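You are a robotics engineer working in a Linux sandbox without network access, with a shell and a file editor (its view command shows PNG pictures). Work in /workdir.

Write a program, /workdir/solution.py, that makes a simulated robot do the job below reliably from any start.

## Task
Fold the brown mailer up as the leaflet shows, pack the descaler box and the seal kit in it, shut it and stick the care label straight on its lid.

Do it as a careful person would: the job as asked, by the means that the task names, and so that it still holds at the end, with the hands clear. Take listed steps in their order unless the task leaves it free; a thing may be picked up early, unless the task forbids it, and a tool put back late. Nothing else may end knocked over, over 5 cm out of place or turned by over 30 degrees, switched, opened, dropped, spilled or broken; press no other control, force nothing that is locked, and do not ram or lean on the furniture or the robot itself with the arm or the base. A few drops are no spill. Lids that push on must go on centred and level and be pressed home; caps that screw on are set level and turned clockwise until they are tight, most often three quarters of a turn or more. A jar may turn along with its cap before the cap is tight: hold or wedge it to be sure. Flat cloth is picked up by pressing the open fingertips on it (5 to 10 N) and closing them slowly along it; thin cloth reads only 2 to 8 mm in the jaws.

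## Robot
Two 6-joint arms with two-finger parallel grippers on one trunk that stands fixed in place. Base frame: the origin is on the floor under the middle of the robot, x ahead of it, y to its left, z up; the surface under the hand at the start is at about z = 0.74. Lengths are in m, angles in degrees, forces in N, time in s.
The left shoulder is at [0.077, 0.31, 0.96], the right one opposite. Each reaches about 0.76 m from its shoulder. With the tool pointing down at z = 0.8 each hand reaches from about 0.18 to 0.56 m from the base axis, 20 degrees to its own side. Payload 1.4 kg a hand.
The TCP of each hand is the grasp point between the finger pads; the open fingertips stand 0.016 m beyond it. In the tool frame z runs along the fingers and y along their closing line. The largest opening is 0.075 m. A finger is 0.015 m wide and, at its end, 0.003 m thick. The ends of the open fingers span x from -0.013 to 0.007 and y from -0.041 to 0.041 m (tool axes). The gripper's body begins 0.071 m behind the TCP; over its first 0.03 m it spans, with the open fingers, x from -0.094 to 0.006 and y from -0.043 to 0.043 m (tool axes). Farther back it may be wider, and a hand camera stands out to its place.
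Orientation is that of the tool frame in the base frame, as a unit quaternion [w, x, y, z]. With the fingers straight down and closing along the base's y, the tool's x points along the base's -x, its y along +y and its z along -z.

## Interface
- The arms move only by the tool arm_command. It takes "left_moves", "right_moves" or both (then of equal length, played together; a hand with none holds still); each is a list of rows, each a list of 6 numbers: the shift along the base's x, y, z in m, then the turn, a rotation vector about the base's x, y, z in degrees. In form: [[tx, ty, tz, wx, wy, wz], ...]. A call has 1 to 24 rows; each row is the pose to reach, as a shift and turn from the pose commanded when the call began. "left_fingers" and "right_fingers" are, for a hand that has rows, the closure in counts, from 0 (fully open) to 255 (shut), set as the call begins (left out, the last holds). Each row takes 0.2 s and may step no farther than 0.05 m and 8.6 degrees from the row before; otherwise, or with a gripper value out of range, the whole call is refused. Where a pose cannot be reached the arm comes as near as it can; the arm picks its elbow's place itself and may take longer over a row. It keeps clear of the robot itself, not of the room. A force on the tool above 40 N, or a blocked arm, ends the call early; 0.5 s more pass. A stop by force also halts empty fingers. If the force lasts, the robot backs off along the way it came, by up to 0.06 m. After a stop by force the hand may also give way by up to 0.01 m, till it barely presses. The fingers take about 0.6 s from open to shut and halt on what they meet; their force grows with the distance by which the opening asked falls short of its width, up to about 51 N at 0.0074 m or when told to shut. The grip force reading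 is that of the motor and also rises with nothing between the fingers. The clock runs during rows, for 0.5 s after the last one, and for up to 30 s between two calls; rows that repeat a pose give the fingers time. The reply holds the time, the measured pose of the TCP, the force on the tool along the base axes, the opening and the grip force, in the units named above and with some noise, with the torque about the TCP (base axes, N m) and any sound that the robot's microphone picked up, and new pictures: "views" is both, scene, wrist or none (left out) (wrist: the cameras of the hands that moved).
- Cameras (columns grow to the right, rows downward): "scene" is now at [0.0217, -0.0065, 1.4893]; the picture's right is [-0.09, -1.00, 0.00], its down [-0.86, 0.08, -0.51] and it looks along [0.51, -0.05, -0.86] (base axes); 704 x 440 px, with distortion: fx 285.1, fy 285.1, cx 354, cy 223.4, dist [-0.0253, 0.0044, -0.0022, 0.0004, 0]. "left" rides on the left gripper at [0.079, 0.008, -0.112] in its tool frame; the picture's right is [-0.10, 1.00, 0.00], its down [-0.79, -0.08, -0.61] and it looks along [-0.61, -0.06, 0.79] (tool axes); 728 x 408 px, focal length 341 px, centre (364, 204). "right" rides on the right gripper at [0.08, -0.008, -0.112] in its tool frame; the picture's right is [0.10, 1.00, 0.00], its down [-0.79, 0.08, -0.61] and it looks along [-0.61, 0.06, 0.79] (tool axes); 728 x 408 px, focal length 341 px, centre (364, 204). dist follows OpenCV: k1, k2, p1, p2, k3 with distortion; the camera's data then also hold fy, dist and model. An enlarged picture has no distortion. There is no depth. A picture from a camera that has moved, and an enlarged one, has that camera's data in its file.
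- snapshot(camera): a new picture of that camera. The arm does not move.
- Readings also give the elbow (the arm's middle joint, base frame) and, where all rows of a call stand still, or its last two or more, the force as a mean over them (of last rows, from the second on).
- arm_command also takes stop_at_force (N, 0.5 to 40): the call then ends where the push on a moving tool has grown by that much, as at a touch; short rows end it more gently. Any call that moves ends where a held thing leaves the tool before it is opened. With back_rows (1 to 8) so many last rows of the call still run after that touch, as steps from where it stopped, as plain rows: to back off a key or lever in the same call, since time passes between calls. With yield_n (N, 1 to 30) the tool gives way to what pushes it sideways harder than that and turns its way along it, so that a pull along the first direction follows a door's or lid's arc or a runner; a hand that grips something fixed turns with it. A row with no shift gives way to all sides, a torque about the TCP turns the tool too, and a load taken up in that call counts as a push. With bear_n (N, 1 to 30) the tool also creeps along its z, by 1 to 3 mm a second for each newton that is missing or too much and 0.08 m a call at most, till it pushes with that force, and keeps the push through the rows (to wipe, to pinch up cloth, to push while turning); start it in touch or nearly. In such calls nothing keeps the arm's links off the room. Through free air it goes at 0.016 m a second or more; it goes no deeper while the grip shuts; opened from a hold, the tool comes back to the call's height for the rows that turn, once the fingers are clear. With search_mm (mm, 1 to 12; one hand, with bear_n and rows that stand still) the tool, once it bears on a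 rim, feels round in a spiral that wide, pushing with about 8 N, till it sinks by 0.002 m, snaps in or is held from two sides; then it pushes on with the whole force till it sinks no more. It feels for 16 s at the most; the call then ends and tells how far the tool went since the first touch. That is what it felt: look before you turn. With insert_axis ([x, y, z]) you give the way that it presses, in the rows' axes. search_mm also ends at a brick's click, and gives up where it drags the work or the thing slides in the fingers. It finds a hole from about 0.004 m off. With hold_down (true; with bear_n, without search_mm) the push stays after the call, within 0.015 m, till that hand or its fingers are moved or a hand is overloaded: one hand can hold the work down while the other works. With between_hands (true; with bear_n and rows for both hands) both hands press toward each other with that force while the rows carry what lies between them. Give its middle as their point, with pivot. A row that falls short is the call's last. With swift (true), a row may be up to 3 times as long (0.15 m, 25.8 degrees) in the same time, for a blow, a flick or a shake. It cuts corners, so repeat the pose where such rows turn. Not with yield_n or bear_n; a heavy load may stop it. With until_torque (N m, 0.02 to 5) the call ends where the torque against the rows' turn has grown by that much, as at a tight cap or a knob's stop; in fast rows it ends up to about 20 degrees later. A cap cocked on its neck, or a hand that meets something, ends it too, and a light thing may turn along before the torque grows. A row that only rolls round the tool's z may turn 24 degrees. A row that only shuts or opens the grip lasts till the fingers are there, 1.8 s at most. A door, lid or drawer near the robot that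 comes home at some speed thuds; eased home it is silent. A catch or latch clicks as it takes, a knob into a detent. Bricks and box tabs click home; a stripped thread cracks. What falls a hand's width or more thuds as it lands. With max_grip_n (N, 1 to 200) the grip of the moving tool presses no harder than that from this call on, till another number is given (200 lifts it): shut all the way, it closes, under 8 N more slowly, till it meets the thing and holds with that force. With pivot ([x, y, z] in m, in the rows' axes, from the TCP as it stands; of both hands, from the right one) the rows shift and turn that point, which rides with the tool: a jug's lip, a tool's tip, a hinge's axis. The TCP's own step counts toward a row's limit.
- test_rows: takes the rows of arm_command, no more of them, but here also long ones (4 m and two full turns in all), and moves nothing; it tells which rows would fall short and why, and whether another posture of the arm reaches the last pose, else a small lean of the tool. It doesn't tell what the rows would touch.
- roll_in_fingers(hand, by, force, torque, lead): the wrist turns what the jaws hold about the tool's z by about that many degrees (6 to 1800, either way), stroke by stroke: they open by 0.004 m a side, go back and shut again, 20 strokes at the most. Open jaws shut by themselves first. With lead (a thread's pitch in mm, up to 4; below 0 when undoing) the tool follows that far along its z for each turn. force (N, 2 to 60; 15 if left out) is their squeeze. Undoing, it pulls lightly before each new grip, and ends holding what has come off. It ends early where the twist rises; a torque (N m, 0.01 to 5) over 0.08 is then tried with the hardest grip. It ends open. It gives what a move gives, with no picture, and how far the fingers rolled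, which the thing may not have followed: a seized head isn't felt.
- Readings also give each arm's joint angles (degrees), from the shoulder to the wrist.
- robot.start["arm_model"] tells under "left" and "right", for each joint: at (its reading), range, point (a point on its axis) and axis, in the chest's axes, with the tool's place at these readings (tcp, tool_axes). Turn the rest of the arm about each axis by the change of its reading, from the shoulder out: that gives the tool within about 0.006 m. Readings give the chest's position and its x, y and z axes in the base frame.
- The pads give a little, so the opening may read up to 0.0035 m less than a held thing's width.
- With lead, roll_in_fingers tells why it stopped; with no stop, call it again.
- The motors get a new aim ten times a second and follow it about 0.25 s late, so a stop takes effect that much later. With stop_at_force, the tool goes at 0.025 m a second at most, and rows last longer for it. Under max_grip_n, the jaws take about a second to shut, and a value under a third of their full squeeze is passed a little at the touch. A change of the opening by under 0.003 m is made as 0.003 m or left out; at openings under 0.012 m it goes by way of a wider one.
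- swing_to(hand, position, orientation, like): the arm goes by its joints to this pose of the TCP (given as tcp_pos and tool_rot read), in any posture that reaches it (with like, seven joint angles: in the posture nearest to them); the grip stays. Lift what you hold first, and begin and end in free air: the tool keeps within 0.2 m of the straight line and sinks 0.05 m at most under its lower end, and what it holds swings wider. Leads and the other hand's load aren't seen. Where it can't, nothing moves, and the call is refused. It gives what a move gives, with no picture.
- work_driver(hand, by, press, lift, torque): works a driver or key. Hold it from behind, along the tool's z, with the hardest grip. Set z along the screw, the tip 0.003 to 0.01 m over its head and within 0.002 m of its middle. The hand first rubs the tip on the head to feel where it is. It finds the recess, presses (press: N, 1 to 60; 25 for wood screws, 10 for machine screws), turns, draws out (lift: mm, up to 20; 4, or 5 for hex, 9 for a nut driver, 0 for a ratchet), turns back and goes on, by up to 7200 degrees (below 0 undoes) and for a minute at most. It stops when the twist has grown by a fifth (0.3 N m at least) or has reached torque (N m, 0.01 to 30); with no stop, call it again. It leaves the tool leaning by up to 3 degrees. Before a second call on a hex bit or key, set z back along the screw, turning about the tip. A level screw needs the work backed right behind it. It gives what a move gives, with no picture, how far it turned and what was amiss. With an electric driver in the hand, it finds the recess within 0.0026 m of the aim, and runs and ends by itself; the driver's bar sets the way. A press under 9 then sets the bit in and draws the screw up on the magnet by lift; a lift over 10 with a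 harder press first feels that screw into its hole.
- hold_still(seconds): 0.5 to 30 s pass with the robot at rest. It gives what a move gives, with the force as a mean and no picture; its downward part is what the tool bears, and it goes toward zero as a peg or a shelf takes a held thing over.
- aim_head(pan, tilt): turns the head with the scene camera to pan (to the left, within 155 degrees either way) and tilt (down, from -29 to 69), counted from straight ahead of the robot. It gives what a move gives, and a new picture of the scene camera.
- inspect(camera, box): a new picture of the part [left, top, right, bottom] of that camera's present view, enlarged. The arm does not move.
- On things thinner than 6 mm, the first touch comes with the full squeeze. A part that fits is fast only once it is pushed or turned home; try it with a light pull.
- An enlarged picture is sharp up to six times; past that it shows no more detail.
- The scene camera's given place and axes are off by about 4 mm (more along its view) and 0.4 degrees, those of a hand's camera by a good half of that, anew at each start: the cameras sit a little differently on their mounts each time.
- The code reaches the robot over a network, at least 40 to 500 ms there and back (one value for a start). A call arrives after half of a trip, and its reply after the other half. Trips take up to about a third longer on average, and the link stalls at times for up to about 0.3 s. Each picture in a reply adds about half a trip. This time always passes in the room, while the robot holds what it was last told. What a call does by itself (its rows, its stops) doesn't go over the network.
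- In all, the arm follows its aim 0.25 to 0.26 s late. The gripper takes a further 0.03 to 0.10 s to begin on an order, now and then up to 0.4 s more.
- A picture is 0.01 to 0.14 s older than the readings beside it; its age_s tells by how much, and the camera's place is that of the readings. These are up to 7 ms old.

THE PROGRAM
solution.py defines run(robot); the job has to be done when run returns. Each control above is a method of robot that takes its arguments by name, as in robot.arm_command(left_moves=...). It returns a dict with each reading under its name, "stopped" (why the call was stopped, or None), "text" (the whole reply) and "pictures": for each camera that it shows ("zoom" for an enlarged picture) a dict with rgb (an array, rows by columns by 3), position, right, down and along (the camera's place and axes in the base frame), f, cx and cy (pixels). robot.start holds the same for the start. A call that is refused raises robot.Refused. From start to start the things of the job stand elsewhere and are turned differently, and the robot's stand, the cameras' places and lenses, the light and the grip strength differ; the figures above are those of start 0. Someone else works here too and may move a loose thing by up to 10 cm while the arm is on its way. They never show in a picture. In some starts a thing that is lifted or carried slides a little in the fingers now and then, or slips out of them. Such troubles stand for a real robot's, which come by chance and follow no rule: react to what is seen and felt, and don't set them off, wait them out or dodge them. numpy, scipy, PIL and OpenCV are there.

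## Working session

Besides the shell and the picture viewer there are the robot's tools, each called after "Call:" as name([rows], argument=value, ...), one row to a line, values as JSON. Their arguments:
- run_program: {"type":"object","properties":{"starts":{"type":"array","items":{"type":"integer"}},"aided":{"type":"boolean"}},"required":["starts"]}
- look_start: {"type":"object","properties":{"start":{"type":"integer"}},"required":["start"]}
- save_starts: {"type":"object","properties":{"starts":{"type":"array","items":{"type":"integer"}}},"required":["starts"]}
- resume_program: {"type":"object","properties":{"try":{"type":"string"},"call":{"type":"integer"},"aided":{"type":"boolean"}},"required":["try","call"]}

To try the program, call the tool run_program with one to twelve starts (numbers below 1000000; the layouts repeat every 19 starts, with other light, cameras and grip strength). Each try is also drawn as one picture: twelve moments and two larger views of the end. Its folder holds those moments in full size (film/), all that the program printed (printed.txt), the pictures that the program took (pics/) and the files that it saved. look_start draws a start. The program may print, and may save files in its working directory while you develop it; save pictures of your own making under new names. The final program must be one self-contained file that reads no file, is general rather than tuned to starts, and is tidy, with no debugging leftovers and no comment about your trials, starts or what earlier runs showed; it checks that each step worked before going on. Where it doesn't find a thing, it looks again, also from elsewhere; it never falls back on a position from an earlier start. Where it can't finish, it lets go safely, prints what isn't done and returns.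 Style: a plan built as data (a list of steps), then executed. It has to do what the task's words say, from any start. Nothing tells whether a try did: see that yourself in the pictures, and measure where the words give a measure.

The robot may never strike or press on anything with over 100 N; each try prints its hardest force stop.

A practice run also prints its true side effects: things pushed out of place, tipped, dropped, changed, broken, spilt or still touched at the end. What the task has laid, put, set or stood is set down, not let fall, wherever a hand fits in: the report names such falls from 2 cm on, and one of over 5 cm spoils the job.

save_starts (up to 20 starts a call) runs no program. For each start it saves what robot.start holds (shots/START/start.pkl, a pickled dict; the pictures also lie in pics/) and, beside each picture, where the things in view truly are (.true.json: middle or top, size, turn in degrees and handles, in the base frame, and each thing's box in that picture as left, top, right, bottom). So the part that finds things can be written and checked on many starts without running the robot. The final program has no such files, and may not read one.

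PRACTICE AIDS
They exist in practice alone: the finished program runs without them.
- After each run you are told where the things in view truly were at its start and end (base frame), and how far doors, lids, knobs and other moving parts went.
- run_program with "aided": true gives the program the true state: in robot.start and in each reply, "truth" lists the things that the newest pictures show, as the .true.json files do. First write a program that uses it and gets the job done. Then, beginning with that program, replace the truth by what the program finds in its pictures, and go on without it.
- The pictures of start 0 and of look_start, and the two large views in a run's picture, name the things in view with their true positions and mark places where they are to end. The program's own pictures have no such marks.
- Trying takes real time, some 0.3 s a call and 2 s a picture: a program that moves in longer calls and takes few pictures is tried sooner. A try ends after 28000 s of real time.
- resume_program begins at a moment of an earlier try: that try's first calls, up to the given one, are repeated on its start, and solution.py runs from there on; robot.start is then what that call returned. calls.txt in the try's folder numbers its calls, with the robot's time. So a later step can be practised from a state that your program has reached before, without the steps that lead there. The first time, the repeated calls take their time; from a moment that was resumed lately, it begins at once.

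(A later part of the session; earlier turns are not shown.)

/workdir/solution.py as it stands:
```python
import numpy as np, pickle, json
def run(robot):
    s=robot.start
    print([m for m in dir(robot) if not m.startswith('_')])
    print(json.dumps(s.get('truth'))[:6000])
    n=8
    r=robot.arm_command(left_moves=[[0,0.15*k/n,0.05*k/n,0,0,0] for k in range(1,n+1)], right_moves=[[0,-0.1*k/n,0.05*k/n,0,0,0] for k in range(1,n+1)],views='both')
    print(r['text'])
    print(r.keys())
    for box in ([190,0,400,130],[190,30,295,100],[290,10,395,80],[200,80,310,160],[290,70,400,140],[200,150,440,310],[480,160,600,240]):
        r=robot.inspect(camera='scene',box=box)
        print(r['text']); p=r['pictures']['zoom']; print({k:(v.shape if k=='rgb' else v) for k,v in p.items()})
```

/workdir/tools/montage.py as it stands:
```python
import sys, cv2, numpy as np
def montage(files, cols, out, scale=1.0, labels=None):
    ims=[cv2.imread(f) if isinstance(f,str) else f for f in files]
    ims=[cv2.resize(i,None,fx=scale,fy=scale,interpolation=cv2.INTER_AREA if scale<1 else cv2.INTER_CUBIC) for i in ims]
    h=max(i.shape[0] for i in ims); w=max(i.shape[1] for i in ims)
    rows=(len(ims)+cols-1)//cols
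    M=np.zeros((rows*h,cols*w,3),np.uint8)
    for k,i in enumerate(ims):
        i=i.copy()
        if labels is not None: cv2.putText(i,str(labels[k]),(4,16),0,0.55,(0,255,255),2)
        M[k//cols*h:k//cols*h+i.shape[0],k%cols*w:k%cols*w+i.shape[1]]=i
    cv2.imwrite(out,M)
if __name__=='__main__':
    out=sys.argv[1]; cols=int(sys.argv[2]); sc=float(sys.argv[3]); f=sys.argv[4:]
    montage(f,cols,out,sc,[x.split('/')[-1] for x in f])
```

Call:
run_program(starts=[18], aided=true)

```text
start 18: the program ran to its end; ended at 4 s after 8 calls; force stops 0; side effects: none; picture: runs/002_start18/film.png
truly, at the start (base frame, m): brown mailer middle [0.341, -0.009, 0.741], turned -100.0 degrees; descaler box middle [0.336, 0.233, 0.759], turned 49.0 degrees; brown mailer inside top [0.345, -0.009, 0.742], turned -100.0 degrees; seal kit middle [0.27, 0.285, 0.758], turned 54.0 degrees; care label middle [0.313, -0.463, 0.815], turned -55.0 degrees; brown mailer right inner wall middle [0.31, -0.178, 0.741], turned to 0.0 degrees (shut 90.0, open 0.0); brown mailer right wall top middle [0.316, -0.148, 0.741], turned to 0.0 degrees (shut 90.0, open 0.0); brown mailer right outer wall middle [0.321, -0.117, 0.741], turned to -0.0 degrees (shut 90.0, open 0.0); brown mailer right back ear middle [0.395, -0.118, 0.741], turned to -0.0 degrees (shut 90.0, open 0.0); brown mailer right lid wing middle [0.471, -0.128, 0.741], turned to -0.0 degrees (shut 90.0, open 0.0); brown mailer right front ear middle [0.251, -0.092, 0.741], turned to -0.0 degrees (shut 90.0, open 0.0); brown mailer left front ear middle [0.287, 0.101, 0.741], turned to 0.0 degrees (shut 90.0, open 0.0); brown mailer back wall middle [0.415, -0.022, 0.741], turned to -0.1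 degrees (shut 90.0, open 0.0); brown mailer left wall top middle [0.366, 0.13, 0.741], turned to -0.1 degrees (shut 90.0, open 0.0); brown mailer left inner wall middle [0.372, 0.16, 0.741], turned to -0.0 degrees (shut 90.0, open 0.0); brown mailer left outer wall middle [0.361, 0.1, 0.741], turned to -0.0 degrees (shut 90.0, open 0.0)
truly, at the end (base frame, m): brown mailer middle [0.341, -0.009, 0.741], turned -100.0 degrees; descaler box middle [0.336, 0.233, 0.759], turned 49.0 degrees; brown mailer inside top [0.345, -0.009, 0.742], turned -100.0 degrees; seal kit middle [0.27, 0.285, 0.758], turned 54.0 degrees; care label middle [0.313, -0.463, 0.815], turned -55.0 degrees; brown mailer right inner wall middle [0.31, -0.178, 0.741], turned to 0.0 degrees (shut 90.0, open 0.0); brown mailer right wall top middle [0.316, -0.148, 0.741], turned to 0.0 degrees (shut 90.0, open 0.0); brown mailer right outer wall middle [0.321, -0.117, 0.741], turned to -0.0 degrees (shut 90.0, open 0.0); brown mailer right back ear middle [0.395, -0.118, 0.741], turned to -0.0 degrees (shut 90.0, open 0.0); label feeder middle [0.362, -0.428, 0.777], turned -55.0 degrees; care set board middle [0.303, 0.259, 0.745], turned 52.0 degrees; brown mailer right lid wing middle [0.471, -0.128, 0.741], turned to -0.0 degrees (shut 90.0, open 0.0); brown mailer right front ear middle [0.251, -0.092, 0.741], turned to -0.0 degrees (shut 90.0, open 0.0); brown mailer left inner wall middle [0.372, 0.16, 0.741], turned to -0.0 degrees (shut 90.0, open 0.0); brown mailer left wall top middle [0.366, 0.13, 0.741], turned to -0.1 degrees (shut 90.0, open 0.0); brown mailer left front ear middle [0.287, 0.101, 0.741], turned to 0.0 degrees (shut 90.0, open 0.0)
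truly, parts that move: brown mailer right inner wall turns from 90 (shut) to 0 (open) degrees: 0 at the start, 0 to 0 on the way, 0 at the end; brown mailer right wall top turns from 90 (shut) to 0 (open) degrees: 0 at the start, 0 to 0 on the way, 0 at the end; brown mailer right outer wall turns from 90 (shut) to 0 (open) degrees: -0 at the start, -0 to -0 on the way, -0 at the end; brown mailer right back ear turns from 90 (shut) to 0 (open) degrees: -0 at the start, -0 to -0 on the way, -0 at the end; brown mailer right lid wing turns from 90 (shut) to 0 (open) degrees: -0 at the start, -0 to -0 on the way, -0 at the end; brown mailer right front ear turns from 90 (shut) to 0 (open) degrees: -0 at the start, -0 to -0 on the way, -0 at the end; brown mailer left front ear turns from 90 (shut) to 0 (open) degrees: 0 at the start, 0 to 0 on the way, 0 at the end; brown mailer back wall turns from 90 (shut) to 0 (open) degrees: -0.1 at the start, -0.1 to -0.1 on the way, -0.1 at the end
approached as far as the arm can', 'right_tcp_pos', 'right_tool_rot', 'right_wrist_force', 'right_torque', 'right_grip_width', 'right_grasp_force', 'right_joint angles', 'right_elbow', "left joints allow a turn about the tool's z of", "right joints allow a turn about the tool's z of", 'chest position', 'chest axes', 'head pan, tilt', 'truth', 'pictures'])
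3.32 times; it has an f, cx and cy of its own
{'position': array([ 0.0179, -0.0101,  1.486 ]), 'right': array([-0.1566, -0.9877,  0.    ]), 'down': array([-0.8736,  0.1385, -0.4666]), 'along': array([ 0.4608, -0.0731, -0.8845]), 'f': 1257.4, 'cx': 550.5, 'cy': 750.0, 'age_s': 0.109, 'rgb': (442, 704, 3)}
6.20 times; it has an f, cx and cy of its own
{'position': array([ 0.0179, -0.0101,  1.486 ]), 'right': array([-0.1566, -0.9877,  0.    ]), 'down': array([-0.8736,  0.1385, -0.4666]), 'along': array([ 0.4608, -0.0731, -0.8845]), 'f': 2347.7, 'cx': 1048.5, 'cy': 1207.8, 'age_s': 0.115, 'rgb': (442, 704, 3)}
6.24 times; it has an f, cx and cy of its own
{'position': array([ 0.0179, -0.0101,  1.486 ]), 'right': array([-0.1566, -0.9877,  0.    ]), 'down': array([-0.8736,  0.1385, -0.4666]), 'along': array([ 0.4608, -0.0731, -0.8845]), 'f': 2361.5, 'cx': 424.5, 'cy': 1337.2, 'age_s': 0.1, 'rgb': (442, 704, 3)}
5.47 times; it has an f, cx and cy of its own
{'position': array([ 0.0179, -0.0101,  1.486 ]), 'right': array([-0.1566, -0.9877,  0.    ]), 'down': array([-0.8736,  0.1385, -0.4666]), 'along': array([ 0.4608, -0.0731, -0.8845]), 'f': 2071.2, 'cx': 896.4, 'cy': 788.2, 'age_s': 0.109, 'rgb': (442, 704, 3)}
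6.28 times; it has an f, cx and cy of its own
{'position': array([ 0.0179, -0.0101,  1.486 ]), 'right': array([-0.1566, -0.9877,  0.    ]), 'down': array([-0.8736,  0.1385, -0.4666]), 'along': array([ 0.4608, -0.0731, -0.8845]), 'f': 2375.4, 'cx': 408.7, 'cy': 964.7, 'age_s': 0.115, 'rgb': (442, 704, 3)}
2.74 times; it has an f, cx and cy of its own
{'position': array([ 0.0179, -0.0101,  1.486 ]), 'right': array([-0.1566, -0.9877,  0.    ]), 'down': array([-0.8736,  0.1385, -0.4666]), 'along': array([ 0.4608, -0.0731, -0.8845]), 'f': 1038.8, 'cx': 446.3, 'cy': 201.7, 'age_s': 0.1, 'rgb': (442, 704, 3)}
5.47 times; it has an f, cx and cy of its own
{'position': array([ 0.0179, -0.0101,  1.486 ]), 'right': array([-0.1566, -0.9877,  0.    ]), 'down': array([-0.8736,  0.1385, -0.4666]), 'along': array([ 0.4608, -0.0731, -0.8845]), 'f': 2071.2, 'cx': -673.1, 'cy': 348.0, 'age_s': 0.116, 'rgb': (442, 704, 3)}
```

```bash
cd /workdir; ls -R runs/002_start18; cat runs/002_start18/printed.txt | head -40; cat runs/002_start18/calls.txt
```

```text
runs/002_start18:
calls.txt
film
film.png
pics
printed.txt
solution.py

runs/002_start18/film:
00_0s.png
01_0s.png
02_0s.png
03_2s.png
04_2s.png
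05_2s.png
06_2s.png
07_2s.png
08_2s.png
09_4s.png
10_4s.png
11_4s.png

runs/002_start18/pics:
000_left.json
000_left.png
000_right.json
000_right.png
000_scene.json
000_scene.png
001_left.json
001_left.png
001_right.json
001_right.png
001_scene.json
001_scene.png
002_zoom.json
002_zoom.png
003_zoom.json
003_zoom.png
004_zoom.json
004_zoom.png
005_zoom.json
005_zoom.png
006_zoom.json
006_zoom.png
007_zoom.json
007_zoom.png
008_zoom.json
008_zoom.png
['Refused', 'start']
[{"name": "brown mailer", "centre": [0.341, -0.009, 0.741], "size": [0.161, 0.092, 0.002], "yaw": -100.0, "tilt": 0, "foot_top_z": [0.74, 0.742]}, {"name": "descaler box", "centre": [0.336, 0.233, 0.759], "size": [0.078, 0.048, 0.018], "yaw": 49.0, "tilt": 1, "foot_top_z": [0.749, 0.768]}, {"name": "brown mailer inside", "top": [0.345, -0.009, 0.742], "size": [0.122, 0.066], "yaw": -100.0}, {"name": "seal kit", "centre": [0.27, 0.285, 0.758], "size": [0.078, 0.048, 0.018], "yaw": 54.0, "tilt": 1, "foot_top_z": [0.748, 0.767]}, {"name": "care label", "centre": [0.313, -0.463, 0.815], "size": [0.08, 0.046, 0.0], "yaw": -55.0, "tilt": 0, "foot_top_z": [0.815, 0.816]}, {"name": "brown mailer right inner wall", "centre": [0.31, -0.178, 0.741], "handles": [[0.306, -0.198, 0.741]], "moves": "turns", "axis": [-0.98, 0.18, 0.0], "pivot": [0.315, -0.15, 0.741], "now": 0.0, "shut_open": [90.0, 0.0]}, {"name": "brown mailer right wall top", "centre": [0.316, -0.148, 0.741], "moves": "turns", "axis": [-0.98, 0.18, 0.0], "pivot": [0.316, -0.145, 0.741], "now": 0.0, "shut_open": [90.0, 0.0]}, {"name": "brown mailer right outer wall", "centre": [0.321, -0.117, 0.741], "moves": "turns", "axis": [-0.98, 0.18, 0.0], "pivot": [0.326, -0.088, 0.741], "now": -0.0, "shut_open": [90.0, 0.0]}, {"name": "brown mailer right back ear",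 "centre": [0.395, -0.118, 0.741], "handles": [[0.389, -0.132, 0.741]], "moves": "turns", "axis": [-0.98, 0.18, 0.0], "pivot": [0.401, -0.099, 0.741], "now": -0.0, "shut_open": [90.0, 0.0]}, {"name": "brown mailer right lid wing", "centre": [0.471, -0.128, 0.741], "handles": [[0.476, -0.15, 0.741]], "moves": "turns", "axis": [-0.98, 0.18, 0.0], "pivot": [0.474, -0.107, 0.741], "now": -0.0, "shut_open": [90.0, 0.0]}, {"name": "brown mailer right front ear", "centre": [0.251, -0.092, 0.741], "handles": [[0.252, -0.107, 0.741]], "moves": "turns", "axis": [-0.98, 0.18, 0.0], "pivot": [0.253, -0.072, 0.741], "now": -0.0, "shut_open": [90.0, 0.0]}, {"name": "brown mailer left front ear", "centre": [0.287, 0.101, 0.741], "handles": [[0.293, 0.114, 0.741]], "moves": "turns", "axis": [0.98, -0.18, 0.0], "pivot": [0.281, 0.082, 0.741], "now": 0.0, "shut_open": [90.0, 0.0]}, {"name": "brown mailer back wall", "centre": [0.415, -0.022, 0.741], "moves": "turns", "axis": [-0.18, -0.98, 0.0], "pivot": [0.386, -0.017, 0.741], "now": -0.1, "shut_open": [90.0, 0.0]}, {"name": "brown mailer left wall top", "centre": [0.366, 0.13, 0.741], "moves": "turns", "axis": [0.98, -0.18, 0.0], "pivot": [0.366, 0.128, 0.741], "now": -0.1, "shut_open": [90.0, 0.0]}, {"name": "brown mailer left inner wall", "centre": [0.372, 0.16, 0.741], "handles": [[0.376, 0.181, 0.741]], "moves": "turns", "axis": [0.98, -0.18, 0.0], "pivot": [0.367, 0.133, 0.741], "now": -0.0, "shut_open": [90.0, 0.0]}, {"name": "brown mailer left outer wall", "centre": [0.361, 0.1, 0.741], "moves": "turns", "axis": [0.98, -0.18, 0.0], "pivot": [0.356, 0.071, 0.741], "now": -0.0, "shut_open": [90.0, 0.0]}]
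t: 1.7
left_tcp_pos: [0.3045, 0.2297, 1.0326]
left_tool_rot: [0.003, 0.001, 1.0, 0.004]
left_wrist_force: [1.5, -0.7, -0.8]
left_torque: [0.03, -0.03, 0.0]
left_grip_width: 0.0749
left_grasp_force: 0.1
left_joint angles: [14.0, 6.2, 0.0, 86.0, 87.6, 90.5, 13.9]
left_elbow: [0.107, 0.2882, 1.2219]
left hand out of reach, approached as far as the arm can: row 5 (row 5: joint 4 at its end (1 is at the shoulder); short by 0.007 m and 0.0 degrees)
right_tcp_pos: [0.3536, -0.238, 0.9839]
right_tool_rot: [-0.004, 0.001, 1.0, 0.002]
right_wrist_force: [0.1, 1.0, 0.0]
right_torque: [-0.03, 0.03, -0.04]
right_grip_width: 0.0749
right_grasp_force: 0.1
right_joint angles: [10.2, 16.0, 0.0, 85.5, 78.9, 89.7, 10.3]
right_elbow: [0.1509, -0.2839, 1.214]
left joints allow a turn about the tool's z of: [140.0, -110.0]
right joints allow a turn about the tool's z of: [110.0, -130.0]
chest position: [-0.0, -0.0, 0.96]
chest axes: [[1.0, 0.0, 0.0], [0.0, 1.0, 0.0], [0.0, 0.0, 1.0]]
head pan, tilt: [-9.0, 62.2]
dict_keys(['stopped', 'text', 't', 'left_tcp_pos', 'left_tool_rot', 'left_wrist_force', 'left_torque', 'left_grip_width', 'left_grasp_force', 'left_joint angles', 'left_elbow', 'left hand out of reach, approached as far as the arm can', 'right_tcp_pos', 'right_tool_rot', 'right_wrist_force', 'right_torque', 'right_grip_width', 'right_grasp_force', 'right_joint angles', 'right_elbow', "left joints allow a turn about the tool's z of", "right joints allow a turn about the tool's z of", 'chest position', 'chest axes', 'head pan, tilt', 'truth', 'pictures'])
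3.32 times; it has an f, cx and cy of its own
{'position': array([ 0.0179, -0.0101,  1.486 ]), 'right': array([-0.1566, -0.9877,  0.    ]), 'down': array([-0.8736,  0.1385, -0.4666]), 'along': array([ 0.4608, -0.0731, -0.8845]), 'f': 1257.4, 'cx': 550.5, 'cy': 750.0, 'age_s': 0.109, 'rgb': (442, 704, 3)}
6.20 times; it has an f, cx and cy of its own
{'position': array([ 0.0179, -0.0101,  1.486 ]), 'right': array([-0.1566, -0.9877,  0.    ]), 'down': array([-0.8736,  0.1385, -0.4666]), 'along': array([ 0.4608, -0.0731, -0.8845]), 'f': 2347.7, 'cx': 1048.5, 'cy': 1207.8, 'age_s': 0.115, 'rgb': (442, 704, 3)}
6.24 times; it has an f, cx and cy of its own
{'position': array([ 0.0179, -0.0101,  1.486 ]), 'right': array([-0.1566, -0.9877,  0.    ]), 'down': array([-0.8736,  0.1385, -0.4666]), 'along': array([ 0.4608, -0.0731, -0.8845]), 'f': 2361.5, 'cx': 424.5, 'cy': 1337.2, 'age_s': 0.1, 'rgb': (442, 704, 3)}
5.47 times; it has an f, cx and cy of its own
{'position': array([ 0.0179, -0.0101,  1.486 ]), 'right': array([-0.1566, -0.9877,  0.    ]), 'down': array([-0.8736,  0.1385, -0.4666]), 'along': array([ 0.4608, -0.0731, -0.8845]), 'f': 2071.2, 'cx': 896.4, 'cy': 788.2, 'age_s': 0.109, 'rgb': (442, 704, 3)}
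6.28 times; it has an f, cx and cy of its own
{'position': array([ 0.0179, -0.0101,  1.486 ]), 'right': array([-0.1566, -0.9877,  0.    ]), 'down': array([-0.8736,  0.1385, -0.4666]), 'along': array([ 0.4608, -0.0731, -0.8845]), 'f': 2375.4, 'cx': 408.7, 'cy': 964.7, 'age_s': 0.115, 'rgb': (442, 704, 3)}
2.74 times; it has an f, cx and cy of its own
{'position': array([ 0.0179, -0.0101,  1.486 ]), 'right': array([-0.1566, -0.9877,  0.    ]), 'down': array([-0.8736,  0.1385, -0.4666]), 'along': array([ 0.4608, -0.0731, -0.8845]), 'f': 1038.8, 'cx': 446.3, 'cy': 201.7, 'age_s': 0.1, 'rgb': (442, 704, 3)}
5.47 times; it has an f, cx and cy of its own
{'position': array([ 0.0179, -0.0101,  1.486 ]), 'right': array([-0.1566, -0.9877,  0.    ]), 'down': array([-0.8736,  0.1385, -0.4666]), 'along': array([ 0.4608, -0.0731, -0.8845]), 'f': 2071.2, 'cx': -673.1, 'cy': 348.0, 'age_s': 0.116, 'rgb': (442, 704, 3)}
1 1.7 s arm_command
2 2.0 s inspect
3 2.3 s inspect
4 2.5 s inspect
5 2.7 s inspect
6 3.0 s inspect
7 3.2 s inspect
8 3.4 s inspect
```

```bash
cd /workdir; R=runs/002_start18/pics; python3 tools/montage.py scratch/a.png 2 1.3 $R/002_zoom.png $R/003_zoom.png $R/004_zoom.png $R/005_zoom.png $R/006_zoom.png $R/007_zoom.png
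```

```text
(no output)
```

View /workdir/scratch/a.png

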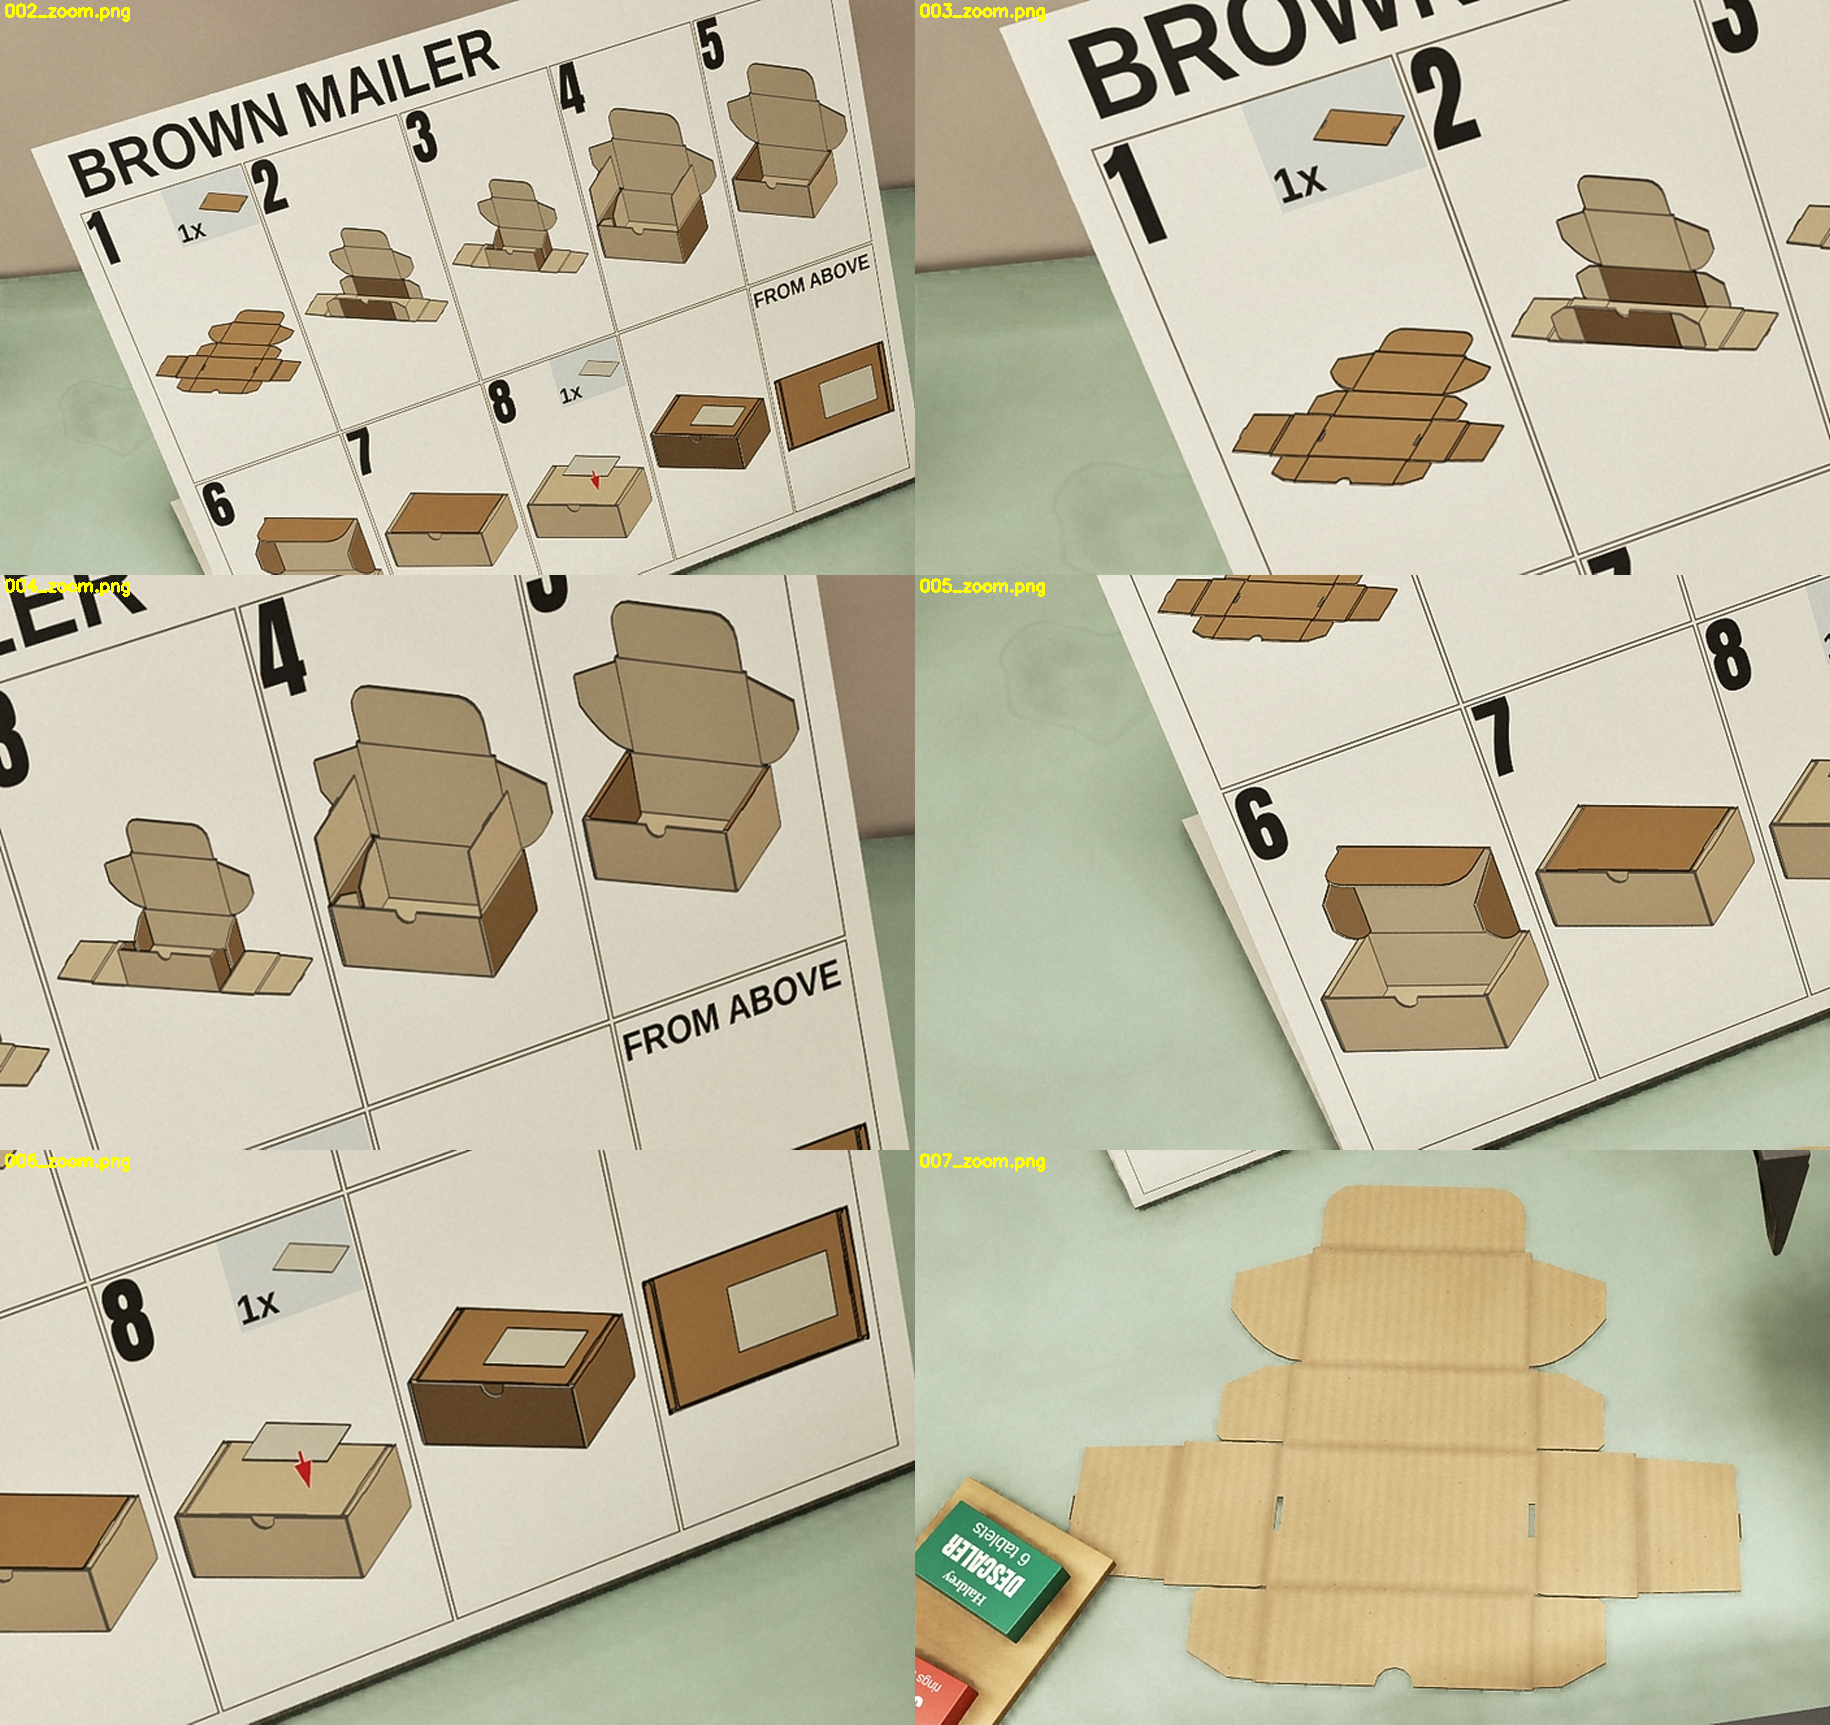

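View /workdir/runs/002_start18/film.png

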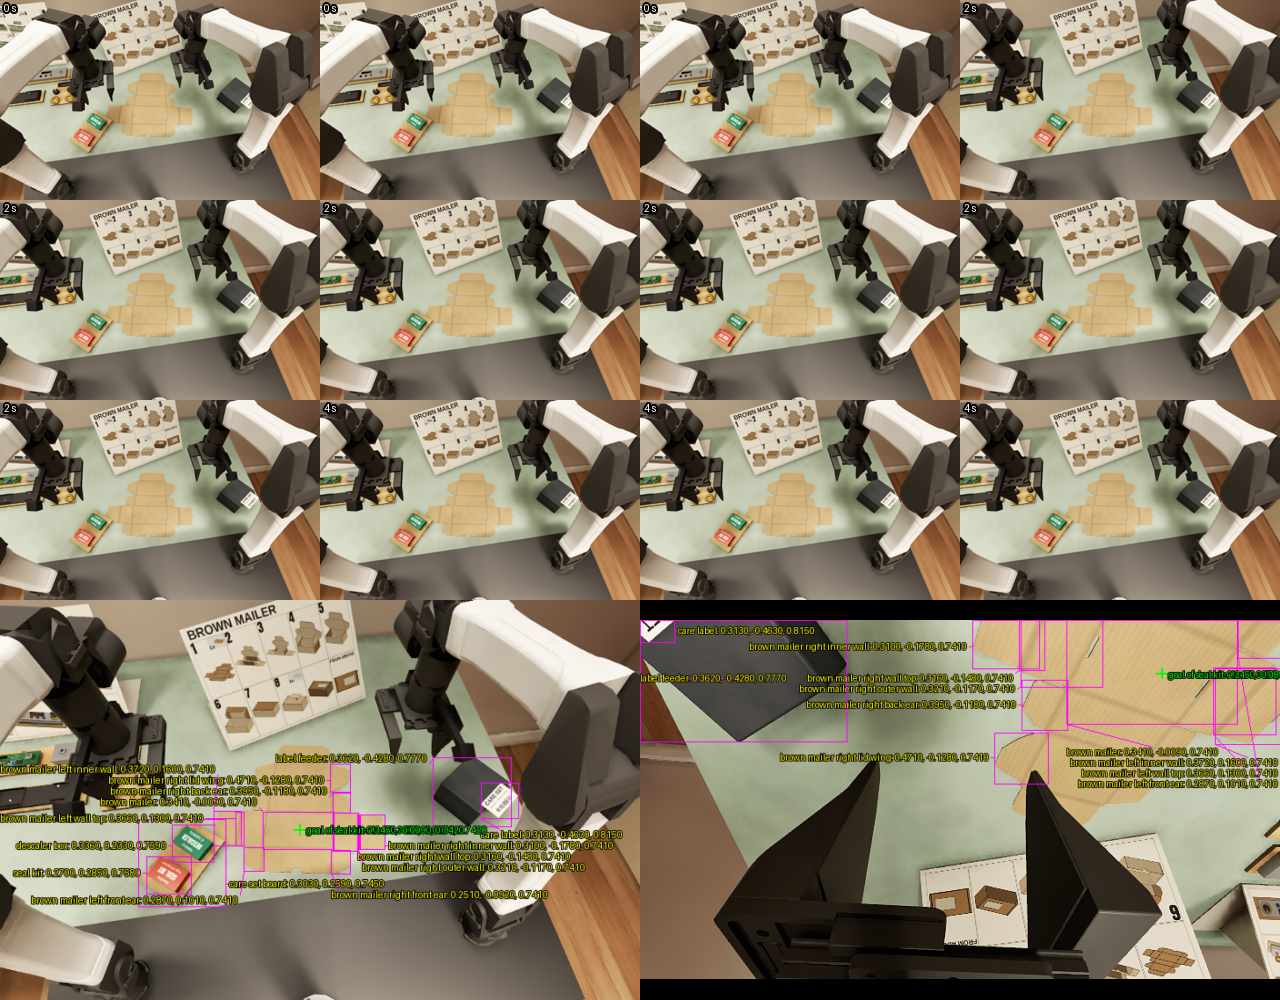

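```bash
cd /workdir
python3 - <<'E'
import json,pickle,numpy as np
acc={}
for i in range(19):
    T={}
    for c in ['scene','left','right']:
        for t in json.load(open(f'shots/{i}/pics/000_{c}.true.json'))['things']: T[t['name']]=t
    m=T['brown mailer']; c=np.array(m['centre'])
    # better yaw from pivots
    a=np.radians(m['yaw']); R=np.array([[np.cos(a),np.sin(a),0],[-np.sin(a),np.cos(a),0],[0,0,1]])
    for n,t in T.items():
        if n.startswith('brown mailer ') and 'pivot' in t:
            d=acc.setdefault(n[13:],{'c':[],'p':[],'h':[],'a':[],'so':t['shut_open']})
            d['c'].append(R@(t['centre']-c)); d['p'].append(R@(t['pivot']-c)); d['a'].append(R@t['axis'])
            if 'handles' in t: d['h'].append(R@(t['handles'][0]-c))
        elif not n.startswith('brown') and n not in('descaler box','seal kit','care label'): print(i,t)
np.set_printoptions(precision=1,suppress=True)
for n,d in sorted(acc.items()):
    print(f'{n:18s}',len(d['c']),'c',np.mean(d['c'],0)*1e3,'p',np.mean(d['p'],0)*1e3,'h',np.mean(d['h'],0)*1e3 if d['h'] else None,'a',np.mean(d['a'],0),d['so'])
for i in range(19):
    s=pickle.load(open(f'shots/{i}/start.pkl','rb'))
    p=s['pictures']
    print(i,s['chest position'],s['head pan, tilt'],p['scene']['position']*1e3,p['scene']['f'],p['scene']['cx'],p['scene']['cy'],p['left']['f'],p['right']['f'],np.array(s['left_tcp_pos'])*1e3,np.array(s['right_tcp_pos'])*1e3)
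E
```

```text
4 {'name': 'care set board', 'centre': [0.417, 0.243, 0.745], 'size': [0.11, 0.17, 0.008], 'yaw': -20.0, 'tilt': 1, 'foot_top_z': [0.74, 0.75], 'box': [572, 73, 728, 196]}
5 {'name': 'care set board', 'centre': [0.378, 0.331, 0.745], 'size': [0.11, 0.17, 0.008], 'yaw': -6.0, 'tilt': 1, 'foot_top_z': [0.74, 0.75], 'box': [588, 124, 728, 228]}
7 {'name': 'care set board', 'centre': [0.457, 0.331, 0.744], 'size': [0.11, 0.17, 0.008], 'yaw': 85.0, 'tilt': 0, 'foot_top_z': [0.74, 0.748], 'box': [572, 167, 721, 269]}
7 {'name': 'trim ring', 'centre': [0.581, 0.54, 0.758], 'size': [0.04, 0.04, 0.006], 'yaw': -90.0, 'tilt': 0, 'foot_top_z': [0.755, 0.761], 'box': [704, 284, 728, 301]}
9 {'name': 'care set board', 'centre': [0.449, 0.274, 0.744], 'size': [0.11, 0.17, 0.008], 'yaw': 56.0, 'tilt': 0, 'foot_top_z': [0.74, 0.748], 'box': [591, 148, 728, 262]}
10 {'name': 'care set board', 'centre': [0.371, 0.243, 0.744], 'size': [0.11, 0.17, 0.008], 'yaw': -154.0, 'tilt': 0, 'foot_top_z': [0.74, 0.748], 'box': [533, 120, 691, 223]}
11 {'name': 'care set board', 'centre': [0.379, 0.344, 0.745], 'size': [0.11, 0.17, 0.008], 'yaw': -87.0, 'tilt': 1, 'foot_top_z': [0.74, 0.75], 'box': [617, 127, 728, 261]}
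14 {'name': 'trim ring', 'centre': [0.481, 0.32, 0.758], 'size': [0.04, 0.04, 0.006], 'yaw': -90.0, 'tilt': 0, 'foot_top_z': [0.755, 0.761]}
14 {'name': 'panel dial', 'centre': [0.529, 0.39, 0.756], 'size': [0.028, 0.028, 0.017], 'yaw': -90.0, 'tilt': 0, 'foot_top_z': [0.748, 0.765]}
15 {'name': 'care set board', 'centre': [0.435, 0.222, 0.744], 'size': [0.11, 0.17, 0.008], 'yaw': -8.0, 'tilt': 0, 'foot_top_z': [0.74, 0.748], 'box': [648, 119, 728, 221]}
17 {'name': 'care set board', 'centre': [0.414, 0.356, 0.744], 'size': [0.11, 0.17, 0.008], 'yaw': -146.0, 'tilt': 0, 'foot_top_z': [0.74, 0.748], 'box': [580, 167, 728, 269]}
back wall          14 c [-0.2 75.   0. ] p [ 0.1 45.9  0. ] h None a [ 1. -0.  0.] [90.0, 0.0]
front wall         16 c [  0.  -74.7   0. ] p [  0.1 -46.1   0. ] h None a [-1.  0.  0.] [90.0, 0.0]
left back ear      4 c [-98.8  72.9   0. ] p [-79.1  75.    0. ] h [-112.7   68.9    0. ] a [-0.  1.  0.] [90.0, 0.0]
left front ear     17 c [-98.2 -73.2   0. ] p [-78.4 -75.6   0. ] h [-112.4  -69.5    0. ] a [0. 1. 0.] [90.0, 0.0]
left inner wall    12 c [-171.9   -0.1    0. ] p [-143.9   -0.     0. ] h [-193.1    0.2    0. ] a [0. 1. 0.] [90.0, 0.0]
left lid wing      2 c [-94.6 149.1   0. ] p [-73.2 147.8   0. ] h [-114.8  157.8    0. ] a [-0.  1.  0.] [90.0, 0.0]
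left outer wall    15 c [-110.1   -0.     0. ] p [-80.7  -0.1   0. ] h None a [-0.  1.  0.] [90.0, 0.0]
left wall top      14 c [-141.3   -0.1    0. ] p [-138.8   -0.     0. ] h None a [0. 1. 0.] [90.0, 0.0]
lid                3 c [ -0.2 148.9   0. ] p [ -0.1 103.7   0. ] h None a [1. 0. 0.] [90.0, 0.0]
right back ear     16 c [98.1 73.   0. ] p [78.3 75.5  0. ] h [112.3  69.4   0. ] a [-0. -1.  0.] [90.0, 0.0]
right front ear    19 c [ 98.1 -73.1   0. ] p [ 78.4 -75.4   0. ] h [112.4 -69.4   0. ] a [-0. -1.  0.] [90.0, 0.0]
right inner wall   17 c [171.8   0.    0. ] p [143.5  -0.1   0. ] h [192.7  -0.    0. ] a [-0. -1.  0.] [90.0, 0.0]
right lid wing     9 c [ 93.7 149.5   0. ] p [ 72.3 148.2   0. ] h [114.3 158.1   0. ] a [ 0. -1.  0.] [90.0, 0.0]
right outer wall   19 c [109.9   0.    0. ] p [80.7  0.   0. ] h None a [-0. -1.  0.] [90.0, 0.0]
right wall top     19 c [141.3   0.1   0. ] p [138.7   0.    0. ] h None a [-0. -1.  0.] [90.0, 0.0]
tuck flap          1 c [ -0.8 220.    0. ] p [ -0.6 193.7   0. ] h [ -0.2 237.8   0. ] a [1. 0. 0.] [90.0, 0.0]
0 [-0.0001, 0.0001, 0.9601] [-5.4, 59.3] [  21.7   -6.5 1489.3] 285.1 354.0 223.4 341.3 341.3 [271.8 449.  989.3] [ 307.2 -132.3  956.7]
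1 [-0.0, -0.0, 0.9601] [-13.5, 48.9] [  30.6  -18.4 1502.7] 283.2 354.0 223.4 341.3 341.3 [253.7 478.9 956. ] [ 314.2 -110.7  990.9]
2 [-0.0, -0.0, 0.96] [-8.2, 67.1] [  11.9   -8.4 1480.7] 304.8 354.0 223.4 341.3 341.3 [254.7  83.4 993.4] [ 334.8 -210.   956.3]
3 [-0.0, 0.0, 0.9601] [1.6, 58.0] [  23.6    2.  1490.9] 353.5 354.0 223.4 341.3 341.3 [ 309.3  133.2 1015.7] [ 307.  -131.8  976.8]
4 [0.0001, -0.0001, 0.96] [-8.3, 60.4] [  20.1   -9.5 1488. ] 357.9 354.0 223.4 341.3 341.3 [356.4 173.6 956.5] [ 305.8 -133.7 1010.8]
5 [0.0001, -0.0001, 0.96] [7.8, 62.3] [  17.9    8.7 1485.9] 315.0 354.0 223.4 341.3 341.3 [ 293.9  263.8 1009.2] [266.  -55.3 956.7]
6 [0.0001, -0.0001, 0.96] [-1.1, 58.9] [  22.5   -1.3 1489.8] 324.4 354.0 223.4 341.3 341.3 [ 293.   159.7 1008.5] [ 306.3 -128.4  956.3]
7 [0.0, 0.0001, 0.9601] [-0.6, 51.1] [  30.7   -0.8 1499.6] 296.5 354.0 223.4 341.3 341.3 [308.4 548.7 956.5] [259.1 -88.6 994.3]
8 [-0.0, 0.0001, 0.9599] [-7.4, 59.5] [  21.2   -8.7 1489. ] 324.7 354.0 223.4 341.3 341.3 [ 309.3  124.7 1006.6] [ 346.5 -190.3  956.3]
9 [0.0001, -0.0001, 0.9601] [-3.5, 58.1] [  23.4   -4.3 1490.8] 377.3 354.0 223.4 341.3 341.3 [355.1 177.1 956.7] [ 302.4 -141.9 1020.6]
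10 [0.0002, 0.0, 0.9601] [-10.0, 63.4] [  16.2  -10.9 1484.6] 356.7 354.0 223.4 341.3 341.3 [306.7 133.6 990. ] [ 258.7  -85.3 1004.6]
11 [-0.0, -0.0001, 0.96] [-1.5, 63.2] [  17.3   -1.7 1484.8] 360.9 354.0 223.4 341.3 341.3 [305.4 334.9 956.7] [271.3 -33.3 956.5]
12 [-0.0, -0.0001, 0.96] [-8.8, 61.9] [  18.2  -10.  1486.3] 362.9 354.0 223.4 341.3 341.3 [278.8 443.7 957.2] [ 296.3 -155.  1001.2]
13 [0.0, 0.0001, 0.9601] [-16.2, 60.5] [  18.1  -18.6 1487.9] 354.1 354.0 223.4 341.3 341.3 [272.6  26.4 994.9] [ 271.4 -194.1 1025.4]
14 [-0.0001, -0.0, 0.9601] [-13.2, 65.9] [  12.5  -13.8 1481.9] 344.3 354.0 223.4 341.3 341.3 [289.2 423.2 955.1] [ 308.7 -246.8  977.7]
15 [-0.0001, -0.0001, 0.96] [-6.0, 61.6] [  19.    -6.9 1486.6] 306.2 354.0 223.4 341.3 341.3 [323.2  91.1 957.9] [ 327.5 -220.4  956.8]
16 [-0.0001, 0.0, 0.96] [-5.2, 59.8] [  21.2   -6.1 1488.7] 318.2 354.0 223.4 341.3 341.3 [320.2  91.4 956.9] [ 364.  -250.6  956.5]
17 [0.0001, 0.0001, 0.96] [-2.0, 56.1] [  25.9   -2.5 1492.9] 297.3 354.0 223.4 341.3 341.3 [347.6 248.9 979.3] [272.1 -31.4 956. ]
18 [-0.0, -0.0, 0.96] [-9.0, 62.2] [  17.9  -10.1 1486. ] 378.5 354.0 223.4 341.3 341.3 [ 303.6  142.4 1006.2] [ 352.6 -176.8  956.3]
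```

```bash
cd /workdir; mkdir -p lib exp; cat > lib/x0.py <<'E'
import numpy as np, pickle, json, time, cv2
from scipy.spatial.transform import Rotation as Rot
np.set_printoptions(precision=4,suppress=True,linewidth=200)
def q2R(q): return Rot.from_quat([q[1],q[2],q[3],q[0]]).as_matrix()
def R2q(R):
    x,y,z,w=Rot.from_matrix(R).as_quat(); return [float(w),float(x),float(y),float(z)]
def rv(v): return Rot.from_rotvec(np.radians(v)).as_matrix()
def rvec(R): return np.degrees(Rot.from_matrix(R).as_rotvec())
def Rx(a): return rv([a,0,0])
def Ry(a): return rv([0,a,0])
def Rz(a): return rv([0,0,a])
DOWN=np.diag([-1.,1,-1])
A=np.array
class X:
    def __init__(s,robot):
        s.r=robot; s.last=robot.start; s.log=[('start',{},s.strip(robot.start))]; s.n=0
        s.cmd={h:s.read(h) for h in('left','right')}
        s.truth={}; s.upd(robot.start)
    def strip(s,r):
        d={k:v for k,v in r.items() if k!='pictures'}
        d['pictures']={c:{k:v for k,v in p.items() if k!='rgb'} for c,p in r.get('pictures',{}).items()}
        return d
    def upd(s,r):
        for t in r.get('truth') or []: s.truth[t['name']]=t
    def call(s,name,**k):
        r=getattr(s.r,name)(**k); s.n+=1
        if 'left_tcp_pos' in r: s.last=r
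        s.upd(r); d=s.strip(r); d['cmd']={h:(s.cmd[h][0].copy(),s.cmd[h][1].copy()) for h in s.cmd}
        s.log.append((name,k,d)); return r
    def save(s): pickle.dump(s.log,open('log.pkl','wb'))
    def read(s,h): return A(s.last[h+'_tcp_pos'],float),q2R(s.last[h+'_tool_rot'])
    def path(s,h,wps,step=0.03,deg=6):
        p,R=s.cmd[h]; out=[]
        for (p1,R1) in wps:
            p1=A(p1,float); w=rvec(R1@R.T)
            n=int(max(1,np.ceil(np.linalg.norm(p1-p)/step-1e-6),np.ceil(np.linalg.norm(w)/deg-1e-6)))
            out+=[(p+(p1-p)*k/n,rv(w*k/n)@R) for k in range(1,n+1)]; p,R=p1,R1
        return out
    def go(s,left=None,right=None,lf=None,rf=None,step=0.03,deg=6,views=None,hold=0,**kw):
        P={h:s.path(h,w,step,deg) for h,w in(('left',left),('right',right)) if w is not None}
        for h,f in(('left',lf),('right',rf)):
            if f is not None and h not in P: P[h]=[s.cmd[h]]
        n=max(len(v) for v in P.values())+hold
        for h in P: P[h]+=[P[h][-1]]*(n-len(P[h]))
        for i in range(0,n,24):
            k=dict(kw)
            for h in P:
                p0,R0=s.cmd[h]
                k[h+'_moves']=[[float(x) for x in list(p-p0)+list(rvec(R@R0.T))] for p,R in P[h][i:i+24]]
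                s.cmd[h]=P[h][i:i+24][-1]
            if lf is not None:k['left_fingers']=int(lf)
            if rf is not None:k['right_fingers']=int(rf)
            if views and i+24>=n:k['views']=views
            r=s.call('arm_command',**k)
            extra=[l for l in r['text'].split('\n') if not l.split(':')[0] in KNOWN]
            if r['stopped'] or extra: print('  !!',s.n,r['stopped'],extra)
            if r['stopped']:
                for h in P: s.cmd[h]=s.read(h)
                break
        return r
    def show(s,h,tag=''):
        p,R=s.read(h); pc,Rc=s.cmd[h]; r=s.last
        print(f'#{s.n} t={r["t"]} {tag} {h[0]} p',p,'err',np.round((p-pc)*1e3,1),np.round(rvec(R@Rc.T),1),'F',r[h+'_wrist_force'],'w',r[h+'_grip_width'],'q',r[h+'_joint angles'])
KNOWN={'t','chest position','chest axes','head pan, tilt'}|{h+k for h in('left','right') for k in('_tcp_pos','_tool_rot','_wrist_force','_torque','_grip_width','_grasp_force','_joint angles','_elbow'," joints allow a turn about the tool's z of")}
def proj(c,P):
    d=np.atleast_2d(P)-c['position']; z=d@c['along']; x=d@c['right']/z; y=d@c['down']/z
    if 'dist' in c:
        k1,k2,p1,p2,k3=c['dist']; r2=x*x+y*y; g=1+k1*r2+k2*r2*r2+k3*r2**3
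        x,y=x*g+2*p1*x*y+p2*(r2+2*x*x),y*g+p1*(r2+2*y*y)+2*p2*x*y
    return np.stack([c['cx']+c['f']*x,c['cy']+c.get('fy',c['f'])*y],-1)
def boxof(c,P,m=5):
    u=proj(c,P); H,W=c['rgb'].shape[:2]
    return [int(max(0,u[:,0].min()-m)),int(max(0,u[:,1].min()-m)),int(min(W,u[:,0].max()+m)),int(min(H,u[:,1].max()+m))]
E
cat > exp/e1.py <<'E'
def run(robot):
    x=X(robot); t0=time.time()
    import os; print(os.getcwd(), os.listdir('.'))
    try:
        m=x.truth['brown mailer']; c=A(m['centre']); Rm=Rz(m['yaw'])
        x.go(left=[([0.30,0.35,0.98],DOWN)],right=[([0.30,-0.35,0.98],DOWN)])
        r=x.call('aim_head',pan=float(np.degrees(np.arctan2(c[1],c[0]))),tilt=62); sc=r['pictures']['scene']
        W=lambda *P:[c+Rm@A([p[0],p[1],0]) for p in P]
        x.call('inspect',camera='scene',box=boxof(sc,W((-.21,-.11),(.21,-.11),(-.21,.25),(.21,.25))))
        for a,b in[((0,-.11),(.21,.02)),((0,-.0),(.21,.13)),((-.02,.1),(.14,.26)),((-.21,-.11),(0,.02)),((-.14,.1),(.02,.26))]:
            x.call('inspect',camera='scene',box=boxof(sc,W(a,b,(a[0],b[1]),(b[0],a[1]))))
        for k,v in x.truth.items(): print(v)
        print(time.time()-t0)
        # gripper views
        x.go(right=[([0.35,-0.02,0.95],DOWN)],left=[([0.33,0.17,0.92],Rx(-60)@Rz(-90)@DOWN)],views='both'); x.show('right');x.show('left')
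        x.go(rf=255,hold=5,views='both')
        x.go(right=[([0.35,-0.02,0.95],Rz(90)@DOWN)],views='both'); x.show('right')
        x.go(rf=0,hold=5,views='both')
        x.go(left=[([0.30,0.35,0.98],DOWN)])
        # hand held level under the scene camera
        for R in [Rz(40)@Ry(-60)@DOWN,Rz(40)@Ry(-60)@DOWN@Rz(90),Rz(40)@Ry(-60)@DOWN@Rz(-90)]:
          for f in (0,255):
            x.go(right=[([0.38,-0.04,1.0],R)],rf=f,hold=4); x.show('right')
            p,Rr=x.read('right')
            x.call('inspect',camera='scene',box=boxof(sc,[p+Rr@A([a,b,d]) for a in(-.1,.09) for b in(-.05,.05) for d in(-.12,.02)]))
        print(time.time()-t0)
    finally: x.save()
E
cat > b.sh <<'E'
#!/bin/bash
cat "$@" > /workdir/solution.py; python3 -m py_compile /workdir/solution.py
E
chmod +x b.sh; ./b.sh lib/x0.py exp/e1.py
```

```text
(no output)
```

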